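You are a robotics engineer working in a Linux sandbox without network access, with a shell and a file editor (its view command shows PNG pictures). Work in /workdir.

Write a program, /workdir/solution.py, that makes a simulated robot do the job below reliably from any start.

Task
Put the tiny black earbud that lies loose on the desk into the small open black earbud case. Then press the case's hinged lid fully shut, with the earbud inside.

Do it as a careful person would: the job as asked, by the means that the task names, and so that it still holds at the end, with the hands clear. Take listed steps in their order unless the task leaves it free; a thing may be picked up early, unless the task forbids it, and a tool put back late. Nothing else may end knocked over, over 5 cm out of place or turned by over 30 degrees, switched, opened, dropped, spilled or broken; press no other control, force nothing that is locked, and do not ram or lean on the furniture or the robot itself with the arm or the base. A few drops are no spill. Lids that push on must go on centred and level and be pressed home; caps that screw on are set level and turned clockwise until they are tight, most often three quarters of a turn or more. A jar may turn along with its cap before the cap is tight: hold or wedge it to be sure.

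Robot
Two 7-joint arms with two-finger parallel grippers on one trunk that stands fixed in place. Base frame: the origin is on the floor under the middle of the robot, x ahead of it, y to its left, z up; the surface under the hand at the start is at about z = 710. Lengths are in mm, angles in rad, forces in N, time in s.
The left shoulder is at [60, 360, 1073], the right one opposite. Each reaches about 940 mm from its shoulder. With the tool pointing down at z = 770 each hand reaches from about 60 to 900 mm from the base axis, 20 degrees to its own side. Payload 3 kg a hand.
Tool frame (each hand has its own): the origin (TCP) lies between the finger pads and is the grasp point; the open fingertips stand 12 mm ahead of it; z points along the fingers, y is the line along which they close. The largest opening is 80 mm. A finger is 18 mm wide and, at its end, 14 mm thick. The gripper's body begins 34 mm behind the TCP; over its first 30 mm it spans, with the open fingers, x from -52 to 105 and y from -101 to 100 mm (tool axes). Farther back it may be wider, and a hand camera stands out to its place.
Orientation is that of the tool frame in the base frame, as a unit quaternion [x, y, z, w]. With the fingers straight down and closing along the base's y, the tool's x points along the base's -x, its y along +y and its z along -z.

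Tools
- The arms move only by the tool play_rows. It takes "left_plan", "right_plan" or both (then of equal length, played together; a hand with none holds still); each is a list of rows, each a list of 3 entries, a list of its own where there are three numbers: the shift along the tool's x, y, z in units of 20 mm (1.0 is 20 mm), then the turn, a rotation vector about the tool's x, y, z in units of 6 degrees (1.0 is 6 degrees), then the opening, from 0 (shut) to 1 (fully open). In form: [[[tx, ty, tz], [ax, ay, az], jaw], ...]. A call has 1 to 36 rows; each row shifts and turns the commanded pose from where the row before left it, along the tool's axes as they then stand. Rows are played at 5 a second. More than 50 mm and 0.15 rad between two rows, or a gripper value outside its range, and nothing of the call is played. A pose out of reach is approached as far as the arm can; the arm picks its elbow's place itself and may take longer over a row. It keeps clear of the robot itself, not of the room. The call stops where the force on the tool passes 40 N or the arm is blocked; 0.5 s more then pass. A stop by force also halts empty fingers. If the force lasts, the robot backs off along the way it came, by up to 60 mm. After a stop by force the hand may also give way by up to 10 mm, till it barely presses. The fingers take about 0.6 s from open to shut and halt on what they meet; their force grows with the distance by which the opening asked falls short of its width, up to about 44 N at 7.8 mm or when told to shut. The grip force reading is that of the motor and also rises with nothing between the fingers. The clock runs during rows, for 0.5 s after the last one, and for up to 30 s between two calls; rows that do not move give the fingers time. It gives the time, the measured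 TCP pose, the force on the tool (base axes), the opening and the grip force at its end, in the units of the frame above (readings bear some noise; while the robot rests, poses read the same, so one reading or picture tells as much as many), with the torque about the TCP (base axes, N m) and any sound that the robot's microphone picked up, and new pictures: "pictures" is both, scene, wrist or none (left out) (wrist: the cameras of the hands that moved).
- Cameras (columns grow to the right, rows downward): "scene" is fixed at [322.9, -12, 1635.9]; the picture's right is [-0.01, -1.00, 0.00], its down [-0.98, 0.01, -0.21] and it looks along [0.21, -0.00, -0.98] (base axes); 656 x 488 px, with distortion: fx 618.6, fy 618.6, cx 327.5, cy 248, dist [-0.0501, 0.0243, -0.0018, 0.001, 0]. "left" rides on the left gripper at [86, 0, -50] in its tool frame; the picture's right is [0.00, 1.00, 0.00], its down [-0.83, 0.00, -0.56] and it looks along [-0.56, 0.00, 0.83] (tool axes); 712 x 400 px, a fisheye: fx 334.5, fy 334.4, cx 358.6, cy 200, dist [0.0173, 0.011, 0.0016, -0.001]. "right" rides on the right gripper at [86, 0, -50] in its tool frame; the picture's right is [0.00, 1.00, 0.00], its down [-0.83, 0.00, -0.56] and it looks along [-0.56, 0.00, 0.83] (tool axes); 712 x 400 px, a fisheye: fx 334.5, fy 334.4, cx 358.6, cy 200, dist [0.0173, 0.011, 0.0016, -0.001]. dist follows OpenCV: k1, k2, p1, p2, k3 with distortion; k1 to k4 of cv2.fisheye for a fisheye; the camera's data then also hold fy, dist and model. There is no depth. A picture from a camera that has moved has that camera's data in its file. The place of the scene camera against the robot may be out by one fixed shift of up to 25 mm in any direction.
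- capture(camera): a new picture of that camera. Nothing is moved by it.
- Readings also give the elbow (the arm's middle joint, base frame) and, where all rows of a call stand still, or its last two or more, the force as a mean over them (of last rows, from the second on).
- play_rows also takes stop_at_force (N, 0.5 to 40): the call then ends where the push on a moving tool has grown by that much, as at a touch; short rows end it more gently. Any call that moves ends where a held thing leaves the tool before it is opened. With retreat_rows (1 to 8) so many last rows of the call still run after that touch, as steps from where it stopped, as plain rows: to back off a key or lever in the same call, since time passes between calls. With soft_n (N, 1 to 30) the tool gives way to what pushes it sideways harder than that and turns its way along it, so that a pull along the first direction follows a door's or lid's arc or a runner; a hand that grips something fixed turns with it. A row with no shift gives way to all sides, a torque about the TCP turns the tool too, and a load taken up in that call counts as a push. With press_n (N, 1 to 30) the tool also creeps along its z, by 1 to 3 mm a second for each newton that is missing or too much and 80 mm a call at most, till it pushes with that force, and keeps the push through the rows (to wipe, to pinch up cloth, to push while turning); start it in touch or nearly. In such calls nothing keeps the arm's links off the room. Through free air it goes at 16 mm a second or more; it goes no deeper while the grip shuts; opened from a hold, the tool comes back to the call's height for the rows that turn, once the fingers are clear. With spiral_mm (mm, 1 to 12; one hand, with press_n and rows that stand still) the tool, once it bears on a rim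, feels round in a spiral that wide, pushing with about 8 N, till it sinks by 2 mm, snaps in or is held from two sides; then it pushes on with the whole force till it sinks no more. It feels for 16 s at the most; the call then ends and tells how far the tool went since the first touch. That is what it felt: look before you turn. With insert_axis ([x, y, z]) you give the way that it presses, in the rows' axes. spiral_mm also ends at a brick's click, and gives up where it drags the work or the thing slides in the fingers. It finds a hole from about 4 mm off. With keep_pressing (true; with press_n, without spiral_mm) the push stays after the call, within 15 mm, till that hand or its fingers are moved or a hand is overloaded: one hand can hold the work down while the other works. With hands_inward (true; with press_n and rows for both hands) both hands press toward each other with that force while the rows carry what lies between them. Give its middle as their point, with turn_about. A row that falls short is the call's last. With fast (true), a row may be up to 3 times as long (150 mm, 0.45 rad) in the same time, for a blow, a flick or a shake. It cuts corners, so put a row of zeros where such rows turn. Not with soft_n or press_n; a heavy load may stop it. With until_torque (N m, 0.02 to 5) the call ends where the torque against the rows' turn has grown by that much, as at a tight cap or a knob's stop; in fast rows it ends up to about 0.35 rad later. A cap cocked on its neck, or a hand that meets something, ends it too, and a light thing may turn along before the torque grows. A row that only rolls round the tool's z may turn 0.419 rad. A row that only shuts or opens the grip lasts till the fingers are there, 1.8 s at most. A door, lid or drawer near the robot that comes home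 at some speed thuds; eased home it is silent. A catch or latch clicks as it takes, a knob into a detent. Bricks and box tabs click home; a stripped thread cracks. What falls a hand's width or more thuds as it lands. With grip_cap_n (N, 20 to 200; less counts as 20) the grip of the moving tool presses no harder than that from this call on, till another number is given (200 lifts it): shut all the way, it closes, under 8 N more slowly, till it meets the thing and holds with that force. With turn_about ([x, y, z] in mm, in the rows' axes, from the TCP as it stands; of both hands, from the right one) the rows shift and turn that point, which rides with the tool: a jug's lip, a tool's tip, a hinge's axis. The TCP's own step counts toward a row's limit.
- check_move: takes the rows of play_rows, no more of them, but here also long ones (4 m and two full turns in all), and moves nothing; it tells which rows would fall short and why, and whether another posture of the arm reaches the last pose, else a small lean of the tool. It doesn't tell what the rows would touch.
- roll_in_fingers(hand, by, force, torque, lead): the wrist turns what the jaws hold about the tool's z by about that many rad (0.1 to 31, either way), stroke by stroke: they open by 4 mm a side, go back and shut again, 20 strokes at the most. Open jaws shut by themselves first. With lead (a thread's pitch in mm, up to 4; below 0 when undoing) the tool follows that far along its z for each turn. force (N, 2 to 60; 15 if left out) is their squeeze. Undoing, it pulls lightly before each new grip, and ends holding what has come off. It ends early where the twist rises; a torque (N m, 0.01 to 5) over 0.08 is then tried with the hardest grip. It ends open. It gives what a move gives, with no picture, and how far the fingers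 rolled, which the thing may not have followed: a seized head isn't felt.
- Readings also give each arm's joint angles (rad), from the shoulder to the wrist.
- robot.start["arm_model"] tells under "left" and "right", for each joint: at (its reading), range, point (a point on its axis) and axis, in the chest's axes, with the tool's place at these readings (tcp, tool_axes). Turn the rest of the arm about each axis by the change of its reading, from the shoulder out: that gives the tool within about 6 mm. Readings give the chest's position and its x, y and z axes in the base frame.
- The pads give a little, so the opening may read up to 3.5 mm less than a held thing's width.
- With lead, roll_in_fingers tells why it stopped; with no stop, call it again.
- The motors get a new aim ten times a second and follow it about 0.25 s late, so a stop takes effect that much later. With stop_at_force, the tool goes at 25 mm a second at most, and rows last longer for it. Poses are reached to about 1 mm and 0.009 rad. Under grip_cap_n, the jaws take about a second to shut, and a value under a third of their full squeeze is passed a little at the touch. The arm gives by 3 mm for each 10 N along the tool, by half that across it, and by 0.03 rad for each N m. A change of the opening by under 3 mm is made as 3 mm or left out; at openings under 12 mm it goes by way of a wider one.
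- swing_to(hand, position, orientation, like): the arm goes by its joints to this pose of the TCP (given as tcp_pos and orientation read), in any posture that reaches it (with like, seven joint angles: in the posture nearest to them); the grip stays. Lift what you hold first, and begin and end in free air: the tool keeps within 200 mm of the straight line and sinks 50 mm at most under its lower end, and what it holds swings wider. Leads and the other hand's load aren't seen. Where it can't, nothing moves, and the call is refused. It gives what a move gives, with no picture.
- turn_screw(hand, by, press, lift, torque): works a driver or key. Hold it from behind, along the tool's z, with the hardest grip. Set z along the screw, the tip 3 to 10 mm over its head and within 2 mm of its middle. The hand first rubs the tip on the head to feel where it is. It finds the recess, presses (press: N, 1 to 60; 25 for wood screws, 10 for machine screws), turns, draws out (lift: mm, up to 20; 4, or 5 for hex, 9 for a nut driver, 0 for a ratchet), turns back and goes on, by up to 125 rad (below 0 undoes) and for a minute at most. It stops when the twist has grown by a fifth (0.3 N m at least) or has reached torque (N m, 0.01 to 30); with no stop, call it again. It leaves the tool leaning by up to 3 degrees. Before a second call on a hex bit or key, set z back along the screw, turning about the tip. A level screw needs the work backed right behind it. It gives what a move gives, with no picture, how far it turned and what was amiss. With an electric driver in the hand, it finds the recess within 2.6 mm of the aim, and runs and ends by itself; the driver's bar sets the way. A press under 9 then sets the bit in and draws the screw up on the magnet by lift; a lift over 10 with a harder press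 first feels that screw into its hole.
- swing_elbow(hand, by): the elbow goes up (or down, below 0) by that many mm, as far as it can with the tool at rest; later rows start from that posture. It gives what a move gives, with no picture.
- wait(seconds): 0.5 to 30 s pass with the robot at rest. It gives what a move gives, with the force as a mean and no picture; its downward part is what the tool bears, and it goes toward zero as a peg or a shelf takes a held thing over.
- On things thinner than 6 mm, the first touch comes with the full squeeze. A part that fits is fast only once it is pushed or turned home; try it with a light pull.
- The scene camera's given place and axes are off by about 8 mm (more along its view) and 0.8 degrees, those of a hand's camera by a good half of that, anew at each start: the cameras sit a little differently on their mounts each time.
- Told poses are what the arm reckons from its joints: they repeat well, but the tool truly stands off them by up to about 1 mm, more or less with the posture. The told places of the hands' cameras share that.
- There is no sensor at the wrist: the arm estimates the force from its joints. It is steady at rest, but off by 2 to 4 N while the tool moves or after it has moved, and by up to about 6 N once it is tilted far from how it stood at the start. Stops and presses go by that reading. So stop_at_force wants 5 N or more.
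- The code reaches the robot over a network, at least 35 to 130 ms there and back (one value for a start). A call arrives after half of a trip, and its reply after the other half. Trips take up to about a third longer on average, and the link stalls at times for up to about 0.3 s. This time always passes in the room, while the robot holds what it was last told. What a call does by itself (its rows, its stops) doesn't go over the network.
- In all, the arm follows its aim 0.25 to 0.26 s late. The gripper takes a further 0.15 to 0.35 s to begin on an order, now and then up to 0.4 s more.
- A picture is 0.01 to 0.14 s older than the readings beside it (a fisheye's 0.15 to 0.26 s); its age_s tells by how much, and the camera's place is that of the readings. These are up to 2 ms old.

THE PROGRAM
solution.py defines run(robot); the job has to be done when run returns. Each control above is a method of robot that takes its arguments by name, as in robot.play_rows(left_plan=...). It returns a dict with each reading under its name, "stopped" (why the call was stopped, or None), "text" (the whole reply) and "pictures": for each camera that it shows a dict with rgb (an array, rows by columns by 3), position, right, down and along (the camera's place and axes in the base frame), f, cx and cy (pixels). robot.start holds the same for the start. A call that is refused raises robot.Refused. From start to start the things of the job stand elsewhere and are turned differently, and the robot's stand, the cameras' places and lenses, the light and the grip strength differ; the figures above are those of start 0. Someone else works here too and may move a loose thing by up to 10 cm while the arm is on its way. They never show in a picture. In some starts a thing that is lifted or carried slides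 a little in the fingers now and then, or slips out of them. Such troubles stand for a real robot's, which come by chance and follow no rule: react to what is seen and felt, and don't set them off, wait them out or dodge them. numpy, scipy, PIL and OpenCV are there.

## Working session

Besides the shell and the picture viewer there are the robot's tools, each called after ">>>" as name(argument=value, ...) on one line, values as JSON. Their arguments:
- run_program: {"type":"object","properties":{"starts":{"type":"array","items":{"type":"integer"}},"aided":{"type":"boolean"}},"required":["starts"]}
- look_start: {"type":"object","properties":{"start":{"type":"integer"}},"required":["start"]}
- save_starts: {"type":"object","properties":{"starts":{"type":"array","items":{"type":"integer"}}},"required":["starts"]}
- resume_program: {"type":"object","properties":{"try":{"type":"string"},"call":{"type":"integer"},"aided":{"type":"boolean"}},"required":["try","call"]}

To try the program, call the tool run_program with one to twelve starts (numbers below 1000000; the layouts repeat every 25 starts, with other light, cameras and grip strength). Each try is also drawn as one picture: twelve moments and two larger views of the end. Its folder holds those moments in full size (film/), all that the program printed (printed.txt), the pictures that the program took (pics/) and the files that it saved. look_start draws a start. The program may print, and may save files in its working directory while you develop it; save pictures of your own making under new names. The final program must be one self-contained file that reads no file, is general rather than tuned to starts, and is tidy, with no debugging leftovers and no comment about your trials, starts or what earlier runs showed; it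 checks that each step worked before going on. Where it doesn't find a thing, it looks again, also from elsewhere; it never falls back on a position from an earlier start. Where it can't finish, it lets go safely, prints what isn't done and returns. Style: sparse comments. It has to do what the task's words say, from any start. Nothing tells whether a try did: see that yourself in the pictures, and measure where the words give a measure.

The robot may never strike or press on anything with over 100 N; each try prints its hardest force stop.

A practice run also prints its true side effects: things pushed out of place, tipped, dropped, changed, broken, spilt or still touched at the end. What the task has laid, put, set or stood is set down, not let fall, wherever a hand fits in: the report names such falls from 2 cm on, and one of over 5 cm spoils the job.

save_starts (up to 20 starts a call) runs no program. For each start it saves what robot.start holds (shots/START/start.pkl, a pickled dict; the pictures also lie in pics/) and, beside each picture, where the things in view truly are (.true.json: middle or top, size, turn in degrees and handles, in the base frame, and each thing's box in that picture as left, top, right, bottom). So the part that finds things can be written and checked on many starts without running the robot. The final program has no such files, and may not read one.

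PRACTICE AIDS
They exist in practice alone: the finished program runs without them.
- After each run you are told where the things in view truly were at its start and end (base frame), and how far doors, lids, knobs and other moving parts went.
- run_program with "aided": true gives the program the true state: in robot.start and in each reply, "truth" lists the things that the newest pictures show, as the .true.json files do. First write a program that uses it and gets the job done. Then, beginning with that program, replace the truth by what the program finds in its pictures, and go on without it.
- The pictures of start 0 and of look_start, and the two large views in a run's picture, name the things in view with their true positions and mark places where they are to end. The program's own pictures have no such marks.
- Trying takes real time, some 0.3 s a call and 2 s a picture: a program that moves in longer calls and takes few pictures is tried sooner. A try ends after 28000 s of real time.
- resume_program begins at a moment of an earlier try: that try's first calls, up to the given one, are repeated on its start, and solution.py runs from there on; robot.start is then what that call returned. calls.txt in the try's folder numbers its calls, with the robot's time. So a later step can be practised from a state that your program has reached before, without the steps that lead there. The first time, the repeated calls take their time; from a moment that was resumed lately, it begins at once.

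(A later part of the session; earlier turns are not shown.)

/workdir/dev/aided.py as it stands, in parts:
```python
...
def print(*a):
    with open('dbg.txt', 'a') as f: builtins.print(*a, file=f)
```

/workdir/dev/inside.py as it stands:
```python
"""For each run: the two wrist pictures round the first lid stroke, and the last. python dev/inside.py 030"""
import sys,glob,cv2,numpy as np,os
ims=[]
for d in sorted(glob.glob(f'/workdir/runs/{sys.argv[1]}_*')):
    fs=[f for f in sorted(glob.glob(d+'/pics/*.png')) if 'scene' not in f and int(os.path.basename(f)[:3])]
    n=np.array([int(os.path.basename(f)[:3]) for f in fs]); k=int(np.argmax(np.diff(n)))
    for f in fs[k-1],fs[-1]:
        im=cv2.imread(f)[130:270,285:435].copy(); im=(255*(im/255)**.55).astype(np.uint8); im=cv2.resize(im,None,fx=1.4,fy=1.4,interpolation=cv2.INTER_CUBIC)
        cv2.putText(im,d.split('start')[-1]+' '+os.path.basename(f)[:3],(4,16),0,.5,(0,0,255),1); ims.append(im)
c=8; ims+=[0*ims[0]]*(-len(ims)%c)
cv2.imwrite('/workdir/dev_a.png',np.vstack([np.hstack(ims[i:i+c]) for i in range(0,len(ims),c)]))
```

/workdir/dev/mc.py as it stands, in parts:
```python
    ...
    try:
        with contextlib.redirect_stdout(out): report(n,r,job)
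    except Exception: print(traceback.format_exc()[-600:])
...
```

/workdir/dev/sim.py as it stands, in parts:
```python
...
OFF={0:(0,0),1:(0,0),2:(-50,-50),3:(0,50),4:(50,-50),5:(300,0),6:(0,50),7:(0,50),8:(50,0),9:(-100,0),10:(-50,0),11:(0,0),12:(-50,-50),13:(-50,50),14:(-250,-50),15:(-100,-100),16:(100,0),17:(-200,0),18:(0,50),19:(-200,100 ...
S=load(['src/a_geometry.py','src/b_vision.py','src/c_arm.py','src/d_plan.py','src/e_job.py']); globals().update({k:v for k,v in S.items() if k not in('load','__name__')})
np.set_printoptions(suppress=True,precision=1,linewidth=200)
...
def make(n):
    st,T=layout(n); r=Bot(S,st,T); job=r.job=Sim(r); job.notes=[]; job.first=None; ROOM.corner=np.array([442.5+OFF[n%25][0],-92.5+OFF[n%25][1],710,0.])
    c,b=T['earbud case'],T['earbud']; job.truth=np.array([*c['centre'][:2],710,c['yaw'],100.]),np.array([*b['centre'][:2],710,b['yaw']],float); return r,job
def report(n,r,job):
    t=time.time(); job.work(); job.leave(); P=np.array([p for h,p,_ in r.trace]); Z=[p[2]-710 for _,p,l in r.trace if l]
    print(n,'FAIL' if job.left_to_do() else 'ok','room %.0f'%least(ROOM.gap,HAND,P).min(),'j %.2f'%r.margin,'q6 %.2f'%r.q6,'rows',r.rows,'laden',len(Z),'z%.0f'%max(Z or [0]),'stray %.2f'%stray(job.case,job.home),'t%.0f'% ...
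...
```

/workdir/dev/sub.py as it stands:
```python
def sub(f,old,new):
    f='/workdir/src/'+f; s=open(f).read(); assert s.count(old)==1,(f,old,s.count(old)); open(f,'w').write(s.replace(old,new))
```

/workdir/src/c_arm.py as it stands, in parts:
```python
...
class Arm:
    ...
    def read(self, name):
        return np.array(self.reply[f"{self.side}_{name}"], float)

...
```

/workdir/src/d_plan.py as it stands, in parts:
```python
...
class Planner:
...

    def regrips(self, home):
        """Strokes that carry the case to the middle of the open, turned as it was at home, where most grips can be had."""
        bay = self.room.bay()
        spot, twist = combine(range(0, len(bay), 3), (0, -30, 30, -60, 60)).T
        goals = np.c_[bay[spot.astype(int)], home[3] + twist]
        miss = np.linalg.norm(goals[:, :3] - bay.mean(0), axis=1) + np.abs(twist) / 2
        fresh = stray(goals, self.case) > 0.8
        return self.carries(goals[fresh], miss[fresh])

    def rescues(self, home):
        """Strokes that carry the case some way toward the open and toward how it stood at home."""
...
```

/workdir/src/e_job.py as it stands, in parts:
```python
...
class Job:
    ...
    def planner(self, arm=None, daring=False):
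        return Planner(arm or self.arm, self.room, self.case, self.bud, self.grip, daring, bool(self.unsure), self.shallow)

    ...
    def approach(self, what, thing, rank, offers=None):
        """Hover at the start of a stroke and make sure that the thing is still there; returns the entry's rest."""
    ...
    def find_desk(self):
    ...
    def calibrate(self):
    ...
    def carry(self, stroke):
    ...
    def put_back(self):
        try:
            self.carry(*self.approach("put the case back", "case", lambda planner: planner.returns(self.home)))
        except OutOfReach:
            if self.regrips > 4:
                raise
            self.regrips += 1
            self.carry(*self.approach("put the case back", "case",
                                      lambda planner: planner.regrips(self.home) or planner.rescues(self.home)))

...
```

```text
truly, at the start (base frame, mm): earbud middle [576.0, -40.0, 716.0], turned -55.0 degrees; earbud case middle [505.0, -117.0, 720.0], turned -12.0 degrees; earbud case lid middle [511.0, -90.0, 747.0], turned to 100.0 degrees (shut 0.0, open 100.0); microphone mute button middle [571.0, 90.0, 893.0], slid to -0.0 (shut 0.0, open 2.0); microphone middle [564.0, 74.0, 860.0], turned to -0.0 degrees (shut -10.0, open 45.0); microphone forearm middle [656.0, 190.0, 884.0], turned to -0.0 degrees (shut -40.0, open 60.0); microphone arm middle [585.0, 196.0, 813.0], turned to 0.0 degrees (shut -50.0, open 15.0); headset middle [650.0, 335.0, 801.0], turned -90.0 degrees; left ctrl key middle [556.0, -346.0, 729.0], slid to -0.0 (shut 0.0, open 3.0); left shift key middle [575.0, -355.0, 730.0], slid to -0.0 (shut 0.0, open 3.0); sys key middle [556.0, -370.0, 729.0], slid to -0.0 (shut 0.0, open 3.0); caps key middle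 [594.0, -351.0, 731.0], slid to -0.0 (shut 0.0, open 3.0); tab key middle [613.0, -348.0, 732.0], slid to -0.0 (shut 0.0, open 3.0); left alt key middle [556.0, -393.0, 729.0], slid to -0.0 (shut 0.0, open 3.0); z key middle [575.0, -386.0, 730.0], slid to -0.0 (shut 0.0, open 3.0); a key middle [594.0, -377.0, 731.0], slid to -0.0 (shut 0.0, open 3.0)
truly, at the end (base frame, mm): earbud middle [508.0, -96.0, 720.0], turned -4.0 degrees; earbud case middle [508.0, -103.0, 720.0], turned -4.0 degrees; earbud case lid middle [508.0, -103.0, 736.0], turned to -0.0 degrees (shut 0.0, open 100.0); aluminium wrist rest middle [493.0, -490.0, 722.0], turned -90.0 degrees; space key middle [556.0, -465.0, 729.0], slid to -0.0 (shut 0.0, open 3.0); left alt key middle [556.0, -394.0, 729.0], slid to -0.0 (shut 0.0, open 3.0); sys key middle [556.0, -370.0, 729.0], slid to -0.0 (shut 0.0, open 3.0); v key middle [575.0, -443.0, 730.0], slid to -0.0 (shut 0.0, open 3.0); c key middle [575.0, -424.0, 730.0], slid to -0.0 (shut 0.0, open 3.0); b key middle [575.0, -462.0, 730.0], slid to -0.0 (shut 0.0, open 3.0); x key middle [575.0, -405.0, 730.0], slid to -0.0 (shut 0.0, open 3.0); n key middle [575.0, -481.0, 730.0], slid to -0.0 (shut 0.0, open 3.0); left ctrl key middle [556.0, -346.0, 729.0], slid to -0.0 (shut 0.0, open 3.0); z key middle [575.0, -386.0, 730.0], slid to -0.0 (shut 0.0, open 3.0); right alt key middle [556.0, -534.0, 729.0], slid to -0.0 (shut 0.0, open 3.0); m key middle [575.0, -500.0, 730.0], slid to -0.0 (shut 0.0, open 3.0)
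truly, parts that move: earbud case lid turns from 0 (shut) to 100 (open) degrees: 100 at the start, -0 to 100 on the way, -0 at the end; microphone mute button slides from 0 (shut) to 2 (open) mm: -0 at the start, -0 to -0 on the way, -0 at the end; microphone turns from -10 (shut) to 45 (open) degrees: -0 at the start, -0 to -0 on the way, -0 at the end; microphone forearm turns from -40 (shut) to 60 (open) degrees: -0 at the start, -0 to -0 on the way, -0 at the end; microphone arm turns from -50 (shut) to 15 (open) degrees: 0 at the start, 0 to 0 on the way, 0 at the end; left ctrl key slides from 0 (shut) to 3 (open) mm: -0 at the start, -0 to -0 on the way, -0 at the end; left shift key slides from 0 (shut) to 3 (open) mm: -0 at the start, -0 to -0 on the way, -0 at the end; sys key slides from 0 (shut) to 3 (open) mm: -0 at the start, -0 to -0 on the way, -0 at the end
Done: the earbud is in the case and the lid is shut.

start 826: the program ran to its end; ended at 260 s after 84 calls; force stops 0; side effects: none; picture: runs/066_start826/film.png
truly, at the start (base frame, mm): earbud middle [608.0, -72.0, 716.0], turned 69.0 degrees; earbud case middle [518.0, 112.0, 720.0], turned 79.0 degrees; earbud case lid middle [491.0, 117.0, 747.0], turned to 100.0 degrees (shut 0.0, open 100.0); microphone mute button middle [571.0, 140.0, 893.0], slid to -0.0 (shut 0.0, open 2.0); microphone forearm middle [656.0, 240.0, 884.0], turned to -0.0 degrees (shut -40.0, open 60.0); microphone middle [564.0, 124.0, 860.0], turned to -0.0 degrees (shut -10.0, open 45.0); microphone arm middle [585.0, 246.0, 813.0], turned to 0.0 degrees (shut -50.0, open 15.0); brown phone middle [807.0, -159.0, 828.0], turned 1.0 degrees; steel tumbler middle [761.0, 6.0, 796.0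], turned -90.0 degrees; headset middle [650.0, 385.0, 801.0], turned -90.0 degrees; tick key middle [632.0, -294.0, 733.0], slid to -0.0 (shut 0.0, open 3.0); esc key middle [651.0, -294.0, 734.0], slid to -0.0 (shut 0.0, open 3.0); tab key middle [613.0, -298.0, 732.0], slid to -0.0 (shut 0.0, open 3.0); caps key middle [594.0, -301.0, 731.0], slid to -0.0 (shut 0.0, open 3.0); left ctrl key middle [556.0, -296.0, 729.0], slid to -0.0 (shut 0.0, open 3.0); one key middle [632.0, -313.0, 733.0], slid to -0.0 (shut 0.0, open 3.0)
truly, at the end (base frame, mm): earbud case middle [482.0, 114.0, 720.0], turned 89.0 degrees; earbud case lid middle [482.0, 114.0, 736.0], turned to -0.0 degrees (shut 0.0, open 100.0); aluminium wrist rest middle [493.0, -440.0, 722.0], turned -90.0 degrees; microphone arm middle [585.0, 246.0, 813.0], turned to 0.0 degrees (shut -50.0, open 15.0); microphone forearm middle [656.0, 240.0, 884.0], turned to -0.0 degrees (shut -40.0, open 60.0); space key middle [556.0, -415.0, 729.0], slid to -0.0 (shut 0.0, open 3.0); right alt key middle [556.0, -484.0, 729.0], slid to -0.0 (shut 0.0, open 3.0); fn key middle [556.0, -503.0, 729.0], slid to -0.0 (shut 0.0, open 3.0); n key middle [575.0, -431.0, 730.0], slid to -0.0 (shut 0.0, open 3.0); m key middle [575.0, -450.0, 730.0], slid to -0.0 (shut 0.0, open 3.0); right ctrl key middle [556.0, -522.0, 729.0], slid to -0.0 (shut 0.0, open 3.0); b key middle [575.0, -412.0, 730.0], slid to -0.0 (shut 0.0, open 3.0); comma key middle [575.0, -469.0, 730.0], slid to -0.0 (shut 0.0, open 3.0); microphone mute button middle [571.0, 140.0, 893.0], slid to -0.0 (shut 0.0, open 2.0); v key middle [575.0, -393.0, 730.0], slid to -0.0 (shut 0.0, open 3.0); dot key middle [575.0, -488.0, 730.0], slid to -0.0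 (shut 0.0, open 3.0)
truly, parts that move: earbud case lid turns from 0 (shut) to 100 (open) degrees: 100 at the start, -0 to 100 on the way, -0 at the end; microphone mute button slides from 0 (shut) to 2 (open) mm: -0 at the start, -0 to -0 on the way, -0 at the end; microphone forearm turns from -40 (shut) to 60 (open) degrees: -0 at the start, -0 to -0 on the way, -0 at the end; microphone turns from -10 (shut) to 45 (open) degrees: -0 at the start, -0 to -0 on the way, -0 at the end; microphone arm turns from -50 (shut) to 15 (open) degrees: 0 at the start, 0 to 0 on the way, 0 at the end; tick key slides from 0 (shut) to 3 (open) mm: -0 at the start, -0 to -0 on the way, -0 at the end; esc key slides from 0 (shut) to 3 (open) mm: -0 at the start, -0 to -0 on the way, -0 at the end; tab key slides from 0 (shut) to 3 (open) mm: -0 at the start, -0 to -0 on the way, -0 at the end
Done: the earbud is in the case and the lid is shut.

start 828: the program ran to its end; ended at 253 s after 81 calls; force stops 0; side effects: none; picture: runs/066_start828/film.png
truly, at the start (base frame, mm): earbud middle [568.0, 4.0, 716.0], turned -78.0 degrees; earbud case middle [483.0, 115.0, 720.0], turned 179.0 degrees; earbud case lid middle [482.0, 87.0, 747.0], turned to 100.0 degrees (shut 0.0, open 100.0); microphone mute button middle [571.0, 190.0, 893.0], slid to -0.0 (shut 0.0, open 2.0); microphone middle [564.0, 174.0, 860.0], turned to -0.0 degrees (shut -10.0, open 45.0); microphone forearm middle [656.0, 290.0, 884.0], turned to -0.0 degrees (shut -40.0, open 60.0); microphone arm middle [585.0, 296.0, 813.0], turned to 0.0 degrees (shut -50.0, open 15.0); brown phone middle [807.0, -109.0, 828.0], turned 1.0 degrees; headset middle [650.0, 435.0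, 801.0], turned -90.0 degrees; tick key middle [632.0, -244.0, 733.0], slid to -0.0 (shut 0.0, open 3.0); tab key middle [613.0, -248.0, 732.0], slid to -0.0 (shut 0.0, open 3.0); caps key middle [594.0, -251.0, 731.0], slid to -0.0 (shut 0.0, open 3.0); esc key middle [651.0, -244.0, 734.0], slid to -0.0 (shut 0.0, open 3.0); left ctrl key middle [556.0, -246.0, 729.0], slid to -0.0 (shut 0.0, open 3.0); left shift key middle [575.0, -255.0, 730.0], slid to -0.0 (shut 0.0, open 3.0); one key middle [632.0, -263.0, 733.0], slid to -0.0 (shut 0.0, open 3.0)
truly, at the end (base frame, mm): earbud middle [496.0, 74.0, 720.0], turned -91.0 degrees; earbud case middle [493.0, 79.0, 720.0], turned 179.0 degrees; earbud case lid middle [493.0, 79.0, 736.0], turned to -0.0 degrees (shut 0.0, open 100.0); microphone arm middle [585.0, 296.0, 813.0], turned to 0.0 degrees (shut -50.0, open 15.0); microphone mute button middle [571.0, 190.0, 893.0], slid to -0.0 (shut 0.0, open 2.0); microphone forearm middle [656.0, 290.0, 884.0], turned to -0.0 degrees (shut -40.0, open 60.0); aluminium wrist rest middle [493.0, -390.0, 722.0], turned -90.0 degrees; microphone middle [564.0, 174.0, 860.0], turned to -0.0 degrees (shut -10.0, open 45.0); right alt key middle [556.0, -434.0, 729.0], slid to -0.0 (shut 0.0, open 3.0); fn key middle [556.0, -453.0, 729.0], slid to -0.0 (shut 0.0, open 3.0); right ctrl key middle [556.0, -472.0, 729.0], slid to -0.0 (shut 0.0, open 3.0); left key middle [556.0, -491.0, 729.0], slid to -0.0 (shut 0.0, open 3.0); down key middle [556.0, -510.0, 729.0], slid to -0.0 (shut 0.0, open 3.0); space key middle [556.0, -365.0, 729.0], slid to -0.0 (shut 0.0, open 3.0); dot key middle [575.0, -438.0, 730.0], slid to -0.0 (shut 0.0, open 3.0); slash key middle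 [575.0, -457.0, 730.0], slid to -0.0 (shut 0.0, open 3.0)
truly, parts that move: earbud case lid turns from 0 (shut) to 100 (open) degrees: 100 at the start, -0 to 100 on the way, -0 at the end; microphone mute button slides from 0 (shut) to 2 (open) mm: -0 at the start, -0 to -0 on the way, -0 at the end; microphone turns from -10 (shut) to 45 (open) degrees: -0 at the start, -0 to -0 on the way, -0 at the end; microphone forearm turns from -40 (shut) to 60 (open) degrees: -0 at the start, -0 to -0 on the way, -0 at the end; microphone arm turns from -50 (shut) to 15 (open) degrees: 0 at the start, 0 to 0 on the way, 0 at the end; tick key slides from 0 (shut) to 3 (open) mm: -0 at the start, -0 to -0 on the way, -0 at the end; tab key slides from 0 (shut) to 3 (open) mm: -0 at the start, -0 to -0 on the way, -0 at the end; caps key slides from 0 (shut) to 3 (open) mm: -0 at the start, -0 to -0 on the way, -0 at the end
Trying again: the case is not seen where it was.
Done: the earbud is in the case and the lid is shut.

start 829: the program ran to its end; ended at 186 s after 63 calls; force stops 0; side effects: none; picture: runs/066_start829/film.png
truly, at the start (base frame, mm): earbud middle [644.0, -54.0, 716.0], turned 143.0 degrees; earbud case middle [554.0, -12.0, 720.0], turned 176.0 degrees; earbud case lid middle [552.0, -39.0, 747.0], turned to 100.0 degrees (shut 0.0, open 100.0); microphone mute button middle [621.0, 91.0, 893.0], slid to -0.0 (shut 0.0, open 2.0); microphone forearm middle [706.0, 190.0, 884.0], turned to -0.0 degrees (shut -40.0, open 60.0); microphone middle [614.0, 74.0, 860.0], turned to -0.0 degrees (shut -10.0, open 45.0); microphone arm middle [635.0, 196.0, 813.0], turned to 0.0 degrees (shut -50.0, open 15.0); left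 ctrl key middle [606.0, -346.0, 729.0], slid to -0.0 (shut 0.0, open 3.0); sys key middle [606.0, -370.0, 729.0], slid to -0.0 (shut 0.0, open 3.0); left shift key middle [625.0, -355.0, 730.0], slid to -0.0 (shut 0.0, open 3.0); left alt key middle [606.0, -393.0, 729.0], slid to -0.0 (shut 0.0, open 3.0); caps key middle [644.0, -351.0, 731.0], slid to -0.0 (shut 0.0, open 3.0); z key middle [625.0, -386.0, 730.0], slid to -0.0 (shut 0.0, open 3.0); a key middle [644.0, -377.0, 731.0], slid to -0.0 (shut 0.0, open 3.0); x key middle [625.0, -405.0, 730.0], slid to -0.0 (shut 0.0, open 3.0); tab key middle [663.0, -348.0, 732.0], slid to -0.0 (shut 0.0, open 3.0)
truly, at the end (base frame, mm): earbud case middle [553.0, -34.0, 720.0], turned 166.0 degrees; earbud case lid middle [553.0, -34.0, 736.0], turned to -0.0 degrees (shut 0.0, open 100.0); aluminium wrist rest middle [543.0, -490.0, 722.0], turned -90.0 degrees; space key middle [606.0, -465.0, 729.0], slid to -0.0 (shut 0.0, open 3.0); left alt key middle [606.0, -393.0, 729.0], slid to -0.0 (shut 0.0, open 3.0); sys key middle [606.0, -370.0, 729.0], slid to -0.0 (shut 0.0, open 3.0); v key middle [625.0, -443.0, 730.0], slid to -0.0 (shut 0.0, open 3.0); c key middle [625.0, -424.0, 730.0], slid to -0.0 (shut 0.0, open 3.0); b key middle [625.0, -462.0, 730.0], slid to -0.0 (shut 0.0, open 3.0); right alt key middle [606.0, -533.0, 729.0], slid to -0.0 (shut 0.0, open 3.0); left ctrl key middle [606.0, -346.0, 729.0], slid to -0.0 (shut 0.0, open 3.0); x key middle [625.0, -405.0, 730.0], slid to -0.0 (shut 0.0, open 3.0); n key middle [625.0, -481.0, 730.0], slid to -0.0 (shut 0.0, open 3.0); z key middle [625.0, -386.0, 730.0], slid to -0.0 (shut 0.0, open 3.0); m key middle [625.0, -500.0, 730.0], slid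 to -0.0 (shut 0.0, open 3.0); fn key middle [606.0, -552.0, 729.0], slid to -0.0 (shut 0.0, open 3.0)
truly, parts that move: earbud case lid turns from 0 (shut) to 100 (open) degrees: 100 at the start, -0 to 100 on the way, -0 at the end; microphone mute button slides from 0 (shut) to 2 (open) mm: -0 at the start, -0 to -0 on the way, -0 at the end; microphone forearm turns from -40 (shut) to 60 (open) degrees: -0 at the start, -0 to -0 on the way, -0 at the end; microphone turns from -10 (shut) to 45 (open) degrees: -0 at the start, -0 to -0 on the way, -0 at the end; microphone arm turns from -50 (shut) to 15 (open) degrees: 0 at the start, 0 to 0 on the way, 0 at the end; left ctrl key slides from 0 (shut) to 3 (open) mm: -0 at the start, -0 to -0 on the way, -0 at the end; sys key slides from 0 (shut) to 3 (open) mm: -0 at the start, -0 to -0 on the way, -0 at the end; left shift key slides from 0 (shut) to 3 (open) mm: -0 at the start, -0 to -0 on the way, -0 at the end
Trying again: the case is not seen where it was.
Done: the earbud is in the case and the lid is shut.

start 830: the program ran to its end; ended at 334 s after 121 calls; force stops 0; side effects: none; picture: runs/066_start830/film.png
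truly, at the start (base frame, mm): earbud middle [822.0, 67.0, 716.0], turned -27.0 degrees; earbud case middle [846.0, -5.0, 720.0], turned 106.0 degrees; earbud case lid middle [820.0, -13.0, 747.0], turned to 100.0 degrees (shut 0.0, open 100.0); aluminium wrist rest middle [793.0, -440.0, 722.0], turned -90.0 degrees; left ctrl key middle [856.0, -296.0, 729.0], slid to -0.0 (shut 0.0, open 3.0); sys key middle [856.0, -320.0, 729.0], slid to -0.0 (shut 0.0, open 3.0); left alt key middle [856.0, -343.0, 729.0], slid to -0.0 (shut 0.0, open 3.0); left shift key middle [875.0, -305.0, 730.0], slid to -0.0 (shut 0.0, open 3.0); z key middle [875.0, -336.0, 730.0], slid to -0.0 (shut 0.0, open 3.0); x key middle [875.0, -355.0, 730.0], slid to -0.0 (shut 0.0, open 3.0); space key middle [856.0, -415.0, 729.0], slid to -0.0 (shut 0.0, open 3.0); c key middle [875.0, -374.0, 730.0], slid to -0.0 (shut 0.0, open 3.0); v key middle [875.0, -393.0, 730.0], slid to -0.0 (shut 0.0, open 3.0); caps key middle [894.0, -301.0, 731.0], slid to -0.0 (shut 0.0, open 3.0); microphone mute button middle [871.0, 141.0, 893.0], slid to -0.0 (shut 0.0, open 2.0); a key middle [894.0, -327.0, 731.0], slid to -0.0 (shut 0.0, open 3.0)
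truly, at the end (base frame, mm): earbud case middle [832.0, -2.0, 720.0], turned 96.0 degrees; earbud case lid middle [832.0, -2.0, 736.0], turned to -0.0 degrees (shut 0.0, open 100.0)
truly, parts that move: earbud case lid turns from 0 (shut) to 100 (open) degrees: 100 at the start, -0 to 100 on the way, -0 at the end; left ctrl key slides from 0 (shut) to 3 (open) mm: -0 at the start, -0 to -0 on the way, -0 at the end; sys key slides from 0 (shut) to 3 (open) mm: -0 at the start, -0 to -0 on the way, -0 at the end; left alt key slides from 0 (shut) to 3 (open) mm: -0 at the start, -0 to -0 on the way, -0 at the end; left shift key slides from 0 (shut) to 3 (open) mm: -0 at the start, -0 to -0 on the way, -0 at the end; z key slides from 0 (shut) to 3 (open) mm: -0 at the start, -0 to -0 on the way, -0 at the end; x key slides from 0 (shut) to 3 (open) mm: -0 at the start, -0 to -0 on the way, -0 at the end; space key slides from 0 (shut) to 3 (open) mm: -0 at the start, -0 to -0 on the way, -0 at the end
Trying again: the arm stopped: stopped in row 3 (right hand): the held thing left the tool; the commanded pose is now the measured one.
Done: the earbud is in the case and the lid is shut.

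start 842: the program ran to its end; ended at 236 s after 83 calls; force stops 0; side effects: none; picture: runs/066_start842/film.png
truly, at the start (base frame, mm): earbud middle [309.0, 120.0, 716.0], turned -55.0 degrees; earbud case middle [398.0, -37.0, 720.0], turned 104.0 degrees; earbud case lid middle [371.0, -44.0, 747.0], turned to 100.0 degrees (shut 0.0, open 100.0); brown phone middle [607.0, -159.0, 828.0], turned 1.0 degrees; microphone forearm middle [456.0, 240.0, 884.0], turned to -0.0 degrees (shut -40.0, open 60.0); microphone mute button middle [371.0, 140.0, 893.0], slid to -0.0 (shut 0.0, open 2.0); small monitor middle [628.0, -418.0, 846.0], turned to -0.0 degrees (shut 0.0, open 20.0); microphone arm middle [385.0, 246.0, 813.0], turned to 0.0 degrees (shut -50.0, open 15.0); microphone middle [364.0, 124.0, 860.0], turned to -0.0 degrees (shut -10.0, open 45.0); esc key middle [451.0, -294.0, 734.0], slid to -0.0 (shut 0.0, open 3.0); function one key middle [451.0, -313.0, 734.0], slid to -0.0 (shut 0.0, open 3.0); steel tumbler middle [561.0, 6.0, 796.0], turned -90.0 degrees; tick key middle [432.0, -294.0, 733.0], slid to -0.0 (shut 0.0, open 3.0); function two key middle [451.0, -332.0, 734.0], slid to -0.0 (shut 0.0, open 3.0); one key middle [432.0, -313.0, 733.0], slid to -0.0 (shut 0.0, open 3.0); function three key middle [451.0, -351.0, 734.0], slid to -0.0 (shut 0.0, open 3.0)
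truly, at the end (base frame, mm): earbud case middle [387.0, -40.0, 720.0], turned 101.0 degrees; earbud case lid middle [387.0, -40.0, 736.0], turned to -0.0 degrees (shut 0.0, open 100.0); j key middle [394.0, -441.0, 731.0], slid to -0.0 (shut 0.0, open 3.0); u key middle [413.0, -436.0, 732.0], slid to -0.0 (shut 0.0, open 3.0); h key middle [394.0, -422.0, 731.0], slid to -0.0 (shut 0.0, open 3.0); k key middle [394.0, -460.0, 731.0], slid to -0.0 (shut 0.0, open 3.0); i key middle [413.0, -455.0, 732.0], slid to -0.0 (shut 0.0, open 3.0); n key middle [375.0, -431.0, 730.0], slid to -0.0 (shut 0.0, open 3.0); m key middle [375.0, -450.0, 730.0], slid to -0.0 (shut 0.0, open 3.0); y key middle [413.0, -417.0, 732.0], slid to -0.0 (shut 0.0, open 3.0); eight key middle [432.0, -446.0, 733.0], slid to -0.0 (shut 0.0, open 3.0); b key middle [375.0, -412.0, 730.0], slid to -0.0 (shut 0.0, open 3.0); seven key middle [432.0, -427.0, 733.0], slid to -0.0 (shut 0.0, open 3.0); g key middle [394.0, -403.0, 731.0], slid to -0.0 (shut 0.0, open 3.0); comma key middle [375.0, -469.0, 730.0], slid to -0.0 (shut 0.0, open 3.0); o key middle [413.0, -474.0, 732.0], slid to -0.0 (shut 0.0, open 3.0)
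truly, parts that move: earbud case lid turns from 0 (shut) to 100 (open) degrees: 100 at the start, -0 to 100 on the way, -0 at the end; microphone forearm turns from -40 (shut) to 60 (open) degrees: -0 at the start, -0 to -0 on the way, -0 at the end; microphone mute button slides from 0 (shut) to 2 (open) mm: -0 at the start, -0 to -0 on the way, -0 at the end; small monitor turns from 0 (shut) to 20 (open) degrees: -0 at the start, -0 to -0 on the way, -0 at the end; microphone arm turns from -50 (shut) to 15 (open) degrees: 0 at the start, 0 to 0 on the way, 0 at the end; microphone turns from -10 (shut) to 45 (open) degrees: -0 at the start, -0 to -0 on the way, -0 at the end; esc key slides from 0 (shut) to 3 (open) mm: -0 at the start, -0 to -0 on the way, -0 at the end; function one key slides from 0 (shut) to 3 (open) mm: -0 at the start, -0 to -0 on the way, -0 at the end
Done: the earbud is in the case and the lid is shut.

start 845: the program ran to its end; ended at 198 s after 65 calls; force stops 0; side effects: none; picture: runs/066_start845/film.png
truly, at the start (base frame, mm): earbud middle [456.0, 52.0, 716.0], turned 159.0 degrees; earbud case middle [498.0, 127.0, 720.0], turned 175.0 degrees; earbud case lid middle [496.0, 100.0, 747.0], turned to 100.0 degrees (shut 0.0, open 100.0); microphone mute button middle [571.0, 190.0, 893.0], slid to -0.0 (shut 0.0, open 2.0); microphone arm middle [585.0, 296.0, 813.0], turned to 0.0 degrees (shut -50.0, open 15.0); microphone middle [564.0, 174.0, 860.0], turned to -0.0 degrees (shut -10.0, open 45.0); microphone forearm middle [656.0, 290.0, 884.0], turned to -0.0 degrees (shut -40.0, open 60.0); headset middle [650.0, 435.0, 801.0], turned -90.0 degrees; left ctrl key middle [556.0, -246.0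, 729.0], slid to -0.0 (shut 0.0, open 3.0); left shift key middle [575.0, -255.0, 730.0], slid to -0.0 (shut 0.0, open 3.0); caps key middle [594.0, -251.0, 731.0], slid to -0.0 (shut 0.0, open 3.0); tab key middle [613.0, -248.0, 732.0], slid to -0.0 (shut 0.0, open 3.0); sys key middle [556.0, -270.0, 729.0], slid to -0.0 (shut 0.0, open 3.0); tick key middle [632.0, -244.0, 733.0], slid to -0.0 (shut 0.0, open 3.0); esc key middle [651.0, -244.0, 734.0], slid to -0.0 (shut 0.0, open 3.0); brown phone middle [807.0, -109.0, 828.0], turned 1.0 degrees
truly, at the end (base frame, mm): earbud middle [480.0, 94.0, 720.0], turned -180.0 degrees; earbud case middle [491.0, 97.0, 720.0], turned -172.0 degrees; earbud case lid middle [491.0, 97.0, 736.0], turned to -0.0 degrees (shut 0.0, open 100.0); microphone arm middle [585.0, 296.0, 813.0], turned to 0.0 degrees (shut -50.0, open 15.0); microphone mute button middle [571.0, 190.0, 893.0], slid to -0.0 (shut 0.0, open 2.0); microphone forearm middle [656.0, 290.0, 884.0], turned to -0.0 degrees (shut -40.0, open 60.0); aluminium wrist rest middle [493.0, -390.0, 722.0], turned -90.0 degrees; microphone middle [564.0, 174.0, 860.0], turned to -0.0 degrees (shut -10.0, open 45.0); right alt key middle [556.0, -434.0, 729.0], slid to -0.0 (shut 0.0, open 3.0); fn key middle [556.0, -453.0, 729.0], slid to -0.0 (shut 0.0, open 3.0); right ctrl key middle [556.0, -472.0, 729.0], slid to -0.0 (shut 0.0, open 3.0); left key middle [556.0, -491.0, 729.0], slid to -0.0 (shut 0.0, open 3.0); down key middle [556.0, -510.0, 729.0], slid to -0.0 (shut 0.0, open 3.0); space key middle [556.0, -365.0, 729.0], slid to -0.0 (shut 0.0, open 3.0); dot key middle [575.0, -438.0, 730.0], slid to -0.0 (shut 0.0, open 3.0); slash key middle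 [575.0, -457.0, 730.0], slid to -0.0 (shut 0.0, open 3.0)
truly, parts that move: earbud case lid turns from 0 (shut) to 100 (open) degrees: 100 at the start, -0 to 100 on the way, -0 at the end; microphone mute button slides from 0 (shut) to 2 (open) mm: -0 at the start, -0 to -0 on the way, -0 at the end; microphone arm turns from -50 (shut) to 15 (open) degrees: 0 at the start, 0 to 0 on the way, 0 at the end; microphone turns from -10 (shut) to 45 (open) degrees: -0 at the start, -0 to -0 on the way, -0 at the end; microphone forearm turns from -40 (shut) to 60 (open) degrees: -0 at the start, -0 to -0 on the way, -0 at the end; left ctrl key slides from 0 (shut) to 3 (open) mm: -0 at the start, -0 to -0 on the way, -0 at the end; left shift key slides from 0 (shut) to 3 (open) mm: -0 at the start, -0 to -0 on the way, -0 at the end; caps key slides from 0 (shut) to 3 (open) mm: -0 at the start, -0 to -0 on the way, -0 at the end
Done: the earbud is in the case and the lid is shut.

start 848: the program ran to its end; ended at 164 s after 58 calls; force stops 0; side effects: none; picture: runs/066_start848/film.png
truly, at the start (base frame, mm): earbud middle [582.0, 105.0, 716.0], turned -162.0 degrees; earbud case middle [503.0, 17.0, 720.0], turned -82.0 degrees; earbud case lid middle [530.0, 21.0, 747.0], turned to 100.0 degrees (shut 0.0, open 100.0); microphone forearm middle [656.0, 240.0, 884.0], turned to -0.0 degrees (shut -40.0, open 60.0); microphone arm middle [585.0, 246.0, 813.0], turned to 0.0 degrees (shut -50.0, open 15.0); microphone mute button middle [571.0, 141.0, 893.0], slid to -0.0 (shut 0.0, open 2.0); headset middle [650.0, 385.0, 801.0], turned -90.0 degrees; microphone middle [564.0, 124.0, 860.0], turned to -0.0 degrees (shut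 -10.0, open 45.0); brown phone middle [807.0, -159.0, 828.0], turned 1.0 degrees; esc key middle [651.0, -293.0, 734.0], slid to -0.0 (shut 0.0, open 3.0); tick key middle [632.0, -293.0, 733.0], slid to -0.0 (shut 0.0, open 3.0); steel tumbler middle [761.0, 6.0, 796.0], turned -90.0 degrees; tab key middle [613.0, -298.0, 732.0], slid to -0.0 (shut 0.0, open 3.0); caps key middle [594.0, -301.0, 731.0], slid to -0.0 (shut 0.0, open 3.0); function one key middle [651.0, -312.0, 734.0], slid to -0.0 (shut 0.0, open 3.0); one key middle [632.0, -312.0, 733.0], slid to -0.0 (shut 0.0, open 3.0)
truly, at the end (base frame, mm): earbud middle [523.0, 20.0, 720.0], turned 22.0 degrees; earbud case middle [517.0, 18.0, 720.0], turned -68.0 degrees; earbud case lid middle [517.0, 18.0, 736.0], turned to -0.0 degrees (shut 0.0, open 100.0); aluminium wrist rest middle [493.0, -440.0, 722.0], turned -90.0 degrees; microphone arm middle [585.0, 246.0, 813.0], turned to 0.0 degrees (shut -50.0, open 15.0); microphone forearm middle [656.0, 240.0, 884.0], turned to -0.0 degrees (shut -40.0, open 60.0); space key middle [556.0, -415.0, 729.0], slid to -0.0 (shut 0.0, open 3.0); right alt key middle [556.0, -483.0, 729.0], slid to -0.0 (shut 0.0, open 3.0); fn key middle [556.0, -502.0, 729.0], slid to -0.0 (shut 0.0, open 3.0); n key middle [575.0, -431.0, 730.0], slid to -0.0 (shut 0.0, open 3.0); m key middle [575.0, -450.0, 730.0], slid to -0.0 (shut 0.0, open 3.0); microphone mute button middle [571.0, 141.0, 893.0], slid to -0.0 (shut 0.0, open 2.0); right ctrl key middle [556.0, -521.0, 729.0], slid to -0.0 (shut 0.0, open 3.0); b key middle [575.0, -412.0, 730.0], slid to -0.0 (shut 0.0, open 3.0); comma key middle [575.0, -469.0, 730.0], slid to -0.0 (shut 0.0, open 3.0);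 v key middle [575.0, -393.0, 730.0], slid to -0.0 (shut 0.0, open 3.0)
truly, parts that move: earbud case lid turns from 0 (shut) to 100 (open) degrees: 100 at the start, -0 to 100 on the way, -0 at the end; microphone forearm turns from -40 (shut) to 60 (open) degrees: -0 at the start, -0 to -0 on the way, -0 at the end; microphone arm turns from -50 (shut) to 15 (open) degrees: 0 at the start, 0 to 0 on the way, 0 at the end; microphone mute button slides from 0 (shut) to 2 (open) mm: -0 at the start, -0 to -0 on the way, -0 at the end; microphone turns from -10 (shut) to 45 (open) degrees: -0 at the start, -0 to -0 on the way, -0 at the end; esc key slides from 0 (shut) to 3 (open) mm: -0 at the start, -0 to -0 on the way, -0 at the end; tick key slides from 0 (shut) to 3 (open) mm: -0 at the start, -0 to -0 on the way, -0 at the end; tab key slides from 0 (shut) to 3 (open) mm: -0 at the start, -0 to -0 on the way, -0 at the end
Done: the earbud is in the case and the lid is shut.

start 852: the program ran to its end; ended at 291 s after 107 calls; force stops 0; side effects: none; picture: runs/066_start852/film.png
truly, at the start (base frame, mm): earbud middle [449.0, 42.0, 716.0], turned 146.0 degrees; earbud case middle [613.0, -41.0, 720.0], turned 7.0 degrees; earbud case lid middle [610.0, -14.0, 747.0], turned to 100.0 degrees (shut 0.0, open 100.0); microphone forearm middle [606.0, 190.0, 884.0], turned to -0.0 degrees (shut -40.0, open 60.0); microphone mute button middle [521.0, 91.0, 893.0], slid to -0.0 (shut 0.0, open 2.0); microphone arm middle [535.0, 196.0, 813.0], turned to 0.0 degrees (shut -50.0, open 15.0); microphone middle [514.0, 74.0, 860.0], turned to -0.0 degrees (shut -10.0, open 45.0); headset middle [600.0, 335.0, 801.0], turned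 -90.0 degrees; left ctrl key middle [506.0, -346.0, 729.0], slid to -0.0 (shut 0.0, open 3.0); left shift key middle [525.0, -355.0, 730.0], slid to -0.0 (shut 0.0, open 3.0); caps key middle [544.0, -351.0, 731.0], slid to -0.0 (shut 0.0, open 3.0); tab key middle [563.0, -348.0, 732.0], slid to -0.0 (shut 0.0, open 3.0); sys key middle [506.0, -370.0, 729.0], slid to -0.0 (shut 0.0, open 3.0); tick key middle [582.0, -343.0, 733.0], slid to -0.0 (shut 0.0, open 3.0); a key middle [544.0, -377.0, 731.0], slid to -0.0 (shut 0.0, open 3.0); q key middle [563.0, -372.0, 732.0], slid to -0.0 (shut 0.0, open 3.0)
truly, at the end (base frame, mm): earbud middle [593.0, -62.0, 720.0], turned -112.0 degrees; earbud case middle [590.0, -59.0, 720.0], turned -17.0 degrees; earbud case lid middle [590.0, -59.0, 736.0], turned to -0.0 degrees (shut 0.0, open 100.0); aluminium wrist rest middle [443.0, -490.0, 722.0], turned -90.0 degrees; space key middle [506.0, -465.0, 729.0], slid to -0.0 (shut 0.0, open 3.0); left alt key middle [506.0, -393.0, 729.0], slid to -0.0 (shut 0.0, open 3.0); v key middle [525.0, -443.0, 730.0], slid to -0.0 (shut 0.0, open 3.0); c key middle [525.0, -424.0, 730.0], slid to -0.0 (shut 0.0, open 3.0); b key middle [525.0, -462.0, 730.0], slid to -0.0 (shut 0.0, open 3.0); sys key middle [506.0, -370.0, 729.0], slid to -0.0 (shut 0.0, open 3.0); x key middle [525.0, -405.0, 730.0], slid to -0.0 (shut 0.0, open 3.0); n key middle [525.0, -481.0, 730.0], slid to -0.0 (shut 0.0, open 3.0); z key middle [525.0, -386.0, 730.0], slid to -0.0 (shut 0.0, open 3.0); m key middle [525.0, -500.0, 730.0], slid to -0.0 (shut 0.0, open 3.0); right alt key middle [506.0, -533.0, 729.0], slid to -0.0 (shut 0.0, open 3.0); left ctrl key middle [506.0, -346.0, 729.0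], slid to -0.0 (shut 0.0, open 3.0)
truly, parts that move: earbud case lid turns from 0 (shut) to 100 (open) degrees: 100 at the start, -0 to 100 on the way, -0 at the end; microphone forearm turns from -40 (shut) to 60 (open) degrees: -0 at the start, -0 to -0 on the way, -0 at the end; microphone mute button slides from 0 (shut) to 2 (open) mm: -0 at the start, -0 to -0 on the way, -0 at the end; microphone arm turns from -50 (shut) to 15 (open) degrees: 0 at the start, 0 to 0 on the way, 0 at the end; microphone turns from -10 (shut) to 45 (open) degrees: -0 at the start, -0 to -0 on the way, -0 at the end; left ctrl key slides from 0 (shut) to 3 (open) mm: -0 at the start, -0 to -0 on the way, -0 at the end; left shift key slides from 0 (shut) to 3 (open) mm: -0 at the start, -0 to -0 on the way, -0 at the end; caps key slides from 0 (shut) to 3 (open) mm: -0 at the start, -0 to -0 on the way, -0 at the end
Done: the earbud is in the case and the lid is shut.
```

```bash
cd /workdir/dev; python inside.py 066; cp ../dev_a.png ../dev_b.png; python - <<'E'
import cv2,numpy as np,json,glob,os
ims=[]
for s in (830,):
  for f in sorted(glob.glob(f'/workdir/runs/066_start{s}/pics/*.png'))[6:]:
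    im=cv2.imread(f)[80:400,196:516].copy(); im=(255*(im/255)**.6).astype(np.uint8); im=cv2.resize(im,None,fx=.5,fy=.5,interpolation=cv2.INTER_AREA)
    cv2.putText(im,f'{s} '+os.path.basename(f)[:5],(4,16),0,.5,(0,0,255),1); ims.append(im)
c=8; ims+=[0*ims[0]]*(-len(ims)%c)
cv2.imwrite('/workdir/dev_a.png',np.vstack([np.hstack(ims[i:i+c]) for i in range(0,len(ims),c)]))
E
cut -c1-110 mc_a.txt
```

```text
(no output)
```

View /workdir/dev_b.png

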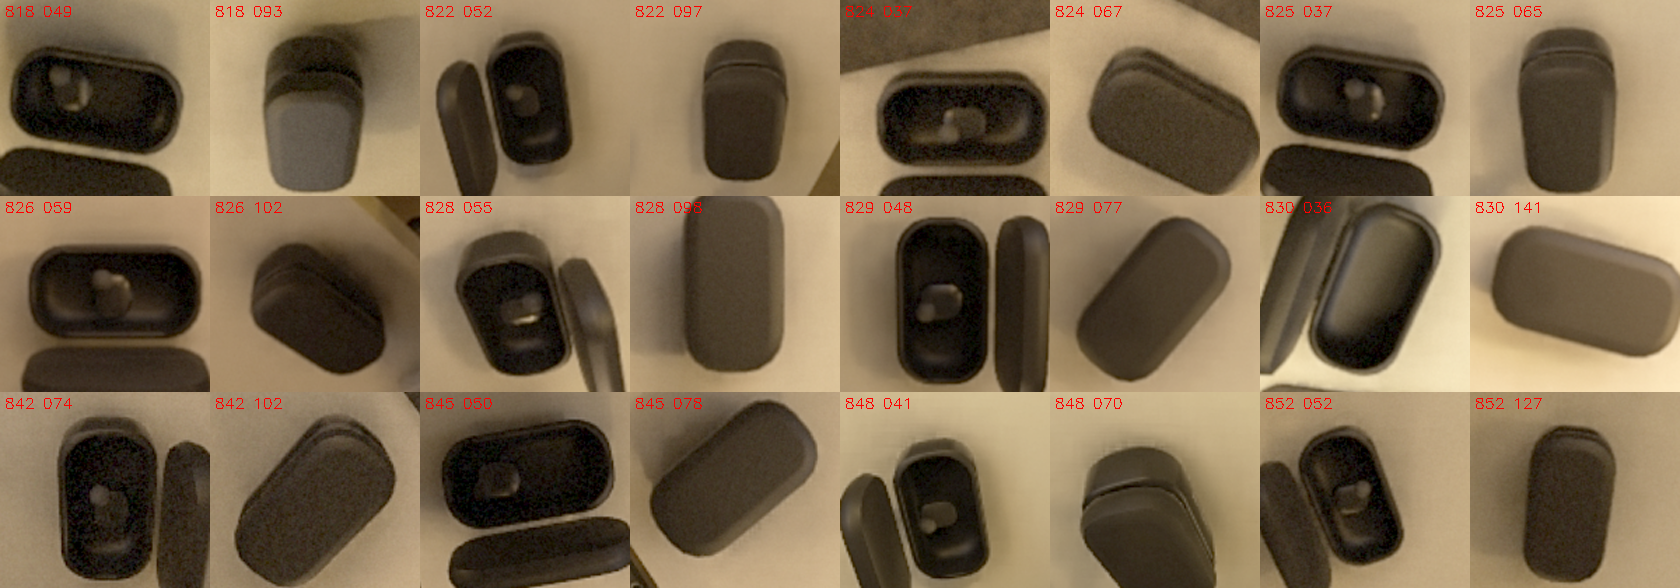

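View /workdir/dev_a.png

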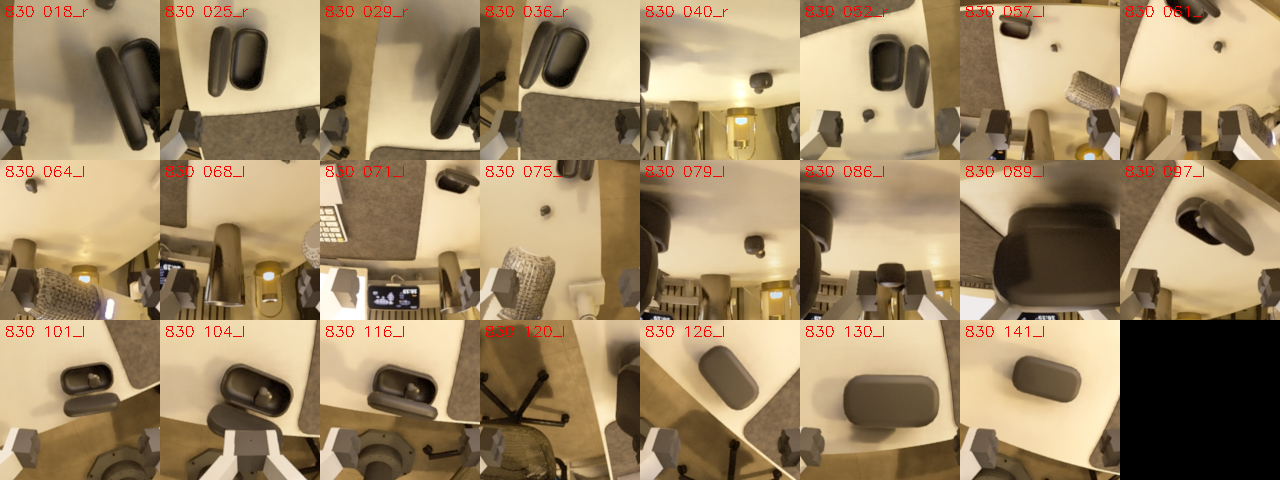

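```bash
cd /workdir/dev; pkill -f mc.py; cat > z13.py <<'E'
import sys,faulthandler; faulthandler.dump_traceback_later(100,repeat=True); sys.argv=['mc.py','2016,']
from sim import *
_n=Job.next_step
def ns(s):
    st=_n(s); print('%.0f'%time.process_time(),st and st.__name__,s.arm.side,s.arm.pose,s.case,flush=True); return st
Job.next_step=ns
src=open('mc.py').read().replace("with contextlib.redirect_stdout(out): report(n,r,job)","report(n,r,job)")
exec(src)
E
timeout 330 python z13.py 2>&1 | grep -v "site-packages" | cut -c1-170 | head -70
```

```text
seed 2016 [590.  99.] -125 | 1 find_desk right [ 591.7 -214.9  968.8    0.     0.    80.2] None
1 calibrate right [ 420. -150. 1090.   90.   20.   80.] None
2 fetch right [672.5 -55.7 925.6  90.    0.   10. ] [ 690.3   99.   710.  -125.2  100. ]
23 survey right [657.6 -54.7 751.5 244.8  48.   80. ] [ 633.9    0.   710.  -121.8  100. ]
23 fetch right [616.9 -36.  812.1 244.8  32.   60. ] [ 633.9    0.   710.  -121.8  100. ]
26 deliver right [690. -16. 756. 162. -24.  15.] [ 633.9    0.   710.  -121.8  100. ]
32 survey right [637.7  -2.3 757.  148.2 -24.   20. ] [ 633.9    0.   710.  -121.8  100. ]
33 close right [617.7 -26.1 815.2 238.2  27.   60. ] [ 633.9    0.   710.  -121.8  100. ]
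34 survey right [669.  -14.6 787.  238.2  12.   80. ] [ 639.4   -3.4  710.  -131.2   48. ]
34 close right [623.2 -29.5 815.2 238.2  27.   60. ] [ 639.4   -3.4  710.  -131.2   48. ]
36 survey right [680.5 -20.7 779.9 238.8  12.   80. ] [ 639.4   -3.4  710.  -131.2    0. ]
36 put_back right [623.4 -29.7 815.2 238.8  27.   60. ] [ 639.4   -3.4  710.  -131.2    0. ]
Timeout (0:01:40)!
Thread 0x00007f5d0fea3780 (most recent call first):
  File "sol", line 706 in foresee
  File "sol", line 950 in rank
  File "sol", line 1090 in carries
  File "sol", line 1099 in returns
  File "sol", line 1501 in <lambda>
  File "sol", line 1217 in options
  File "sol", line 1221 in offers
  File "sol", line 1247 in approach
  File "/workdir/dev/sim.py", line 46 in approach
  File "sol", line 1501 in put_back
  File "sol", line 1545 in work
  File "/workdir/dev/sim.py", line 54 in report
  File "<string>", line 18 in <module>
  File "/workdir/dev/z13.py", line 8 in <module>
114 survey right [653.9 -39.2 763.4  97.  -18.   58. ] [652.5 -27.5 710.  -83.    0. ]
115 put_back right [654.5 -44.  818.3  97.    2.   60. ] [652.5 -27.5 710.  -83.    0. ]
179 survey right [651.  -31.  762.1  67.   -6.   58. ] [ 652.5  -27.5  710.  -113.     0. ]
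179 put_back right [646.  -42.8 818.3  67.    2.   60. ] [ 652.5  -27.5  710.  -113.     0. ]
Timeout (0:01:40)!
Thread 0x00007f5d0fea3780 (most recent call first):
  File "sol", line 184 in placed
  File "sol", line 191 in least
  File "sol", line 738 in keeps
  File "sol", line 945 in rank
  File "sol", line 1090 in carries
  File "sol", line 1099 in returns
  File "sol", line 1501 in <lambda>
  File "sol", line 1217 in options
  File "sol", line 1221 in offers
  File "sol", line 1247 in approach
  File "/workdir/dev/sim.py", line 46 in approach
  File "sol", line 1501 in put_back
  File "sol", line 1545 in work
  File "/workdir/dev/sim.py", line 54 in report
  File "<string>", line 18 in <module>
  File "/workdir/dev/z13.py", line 8 in <module>
244 survey right [653.  -31.3 762.1  97.   -6.   58. ] [652.5 -27.5 710.  -83.    0. ]
244 put_back right [654.5 -44.  818.3  97.    2.   60. ] [652.5 -27.5 710.  -83.    0. ]
280 survey right [651.  -31.  762.1  67.   -6.   58. ] [ 652.5  -27.5  710.  -113.     0. ]
280 put_back right [646.  -42.8 818.3  67.    2.   60. ] [ 652.5  -27.5  710.  -113.     0. ]
Timeout (0:01:40)!
Thread 0x00007f5d0fea3780 (most recent call first):
  File "sol", line 184 in placed
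  File "sol", line 191 in least
  File "sol", line 738 in keeps
  File "sol", line 945 in rank
  File "sol", line 1090 in carries
  File "sol", line 1099 in returns
  File "sol", line 1501 in <lambda>
  File "sol", line 1217 in options
  File "sol", line 1221 in offers
  File "sol", line 1247 in approach
  File "/workdir/dev/sim.py", line 46 in approach
  File "sol", line 1501 in put_back
  File "sol", line 1545 in work
  File "/workdir/dev/sim.py", line 54 in report
```

```bash
cd /workdir; rm -rf src_bak12; cp -r src src_bak12; cd dev; python - <<'E'
from sub import sub
sub('d_plan.py','''    def regrips(self, home):
        """Strokes that carry the case to the middle of the open, turned as it was at home, where most grips can be had."""
        bay = self.room.bay()
''','''    def regrips(self, home, homeward):
        """Strokes that set the case down for another grip, turned as at home: in the middle of the open, or at its edge."""
        bay = self.room.bay(sky=40) if homeward else self.room.bay()
''')
sub('d_plan.py',"goals[:, :3] - bay.mean(0), axis=1)","goals[:, :3] - (home[:3] if homeward else bay.mean(0)), axis=1)")
sub('e_job.py','''            self.carry(*self.approach("put the case back", "case",
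                                      lambda planner: planner.regrips(self.home) or planner.rescues(self.home)))
''','''            self.carry(*self.approach("put the case back", "case", lambda planner:
                                      planner.regrips(self.home, self.regrips % 2 == 0) or planner.rescues(self.home)))
''')
E
cat > z10.py <<'E'
from sim import *
import sys
n,x,y,a=map(float,sys.argv[1:5]); n=int(n)
_n=Job.next_step
def ns(s):
    st=_n(s)
    if st and st.__name__=='put_back': print(n,'%.0f'%time.process_time(),s.arm.side,s.case,flush=True)
    return st
Job.next_step=ns
r,job=make(n); c,b=job.truth; job.first=c.copy(); job.truth=np.array([x,y,710,a,0.]),None
job.find_desk(); job.calibrate()
job.stowed=job.latched=True; job.picks=1
report(n,r,job); print(job.case,job.home)
E
timeout 450 python z10.py 16 639.4 -3.4 -131 & timeout 450 python z10.py 2 650 90 50; wait
```

```text
16 2 right [ 639.4   -3.4  710.  -131.     0. ]
2 2 right [650.  90. 710.  50.   0.]
2 27 right [590. -15. 710.  95.   0.]
2 37 right [562.5 -57.5 710.   67.    0. ]
2 ok room 6 j 0.29 q6 -0.07 rows 376 laden 0 z0 stray 0.70 t72 carry[p-12 r10 lid0 o80 121mm 45deg] carry[p6 r6 lid0 o80 51mm -28deg] carry[p36 r23 lid0 o58 36mm -41deg]
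[605.2 -75.1 710.   26.    0. ] [613. -41. 710.   7. 100.]
16 75 right [652.5 -27.5 710.  -83.    0. ]
16 138 right [ 612.5   12.5  710.  -113.     0. ]
16 ok room 10 j 0.37 q6 -0.17 rows 287 laden 0 z0 stray 0.70 t163 carry[p-18 r24 lid0 o58 27mm 48deg] carry[p-18 r23 lid0 o58 57mm -30deg] carry[p-42 r10 lid0 o80 72mm 10deg]
[ 606.2   84.6  710.  -103.     0. ] [ 628.  112.  710. -113.  100.]
```

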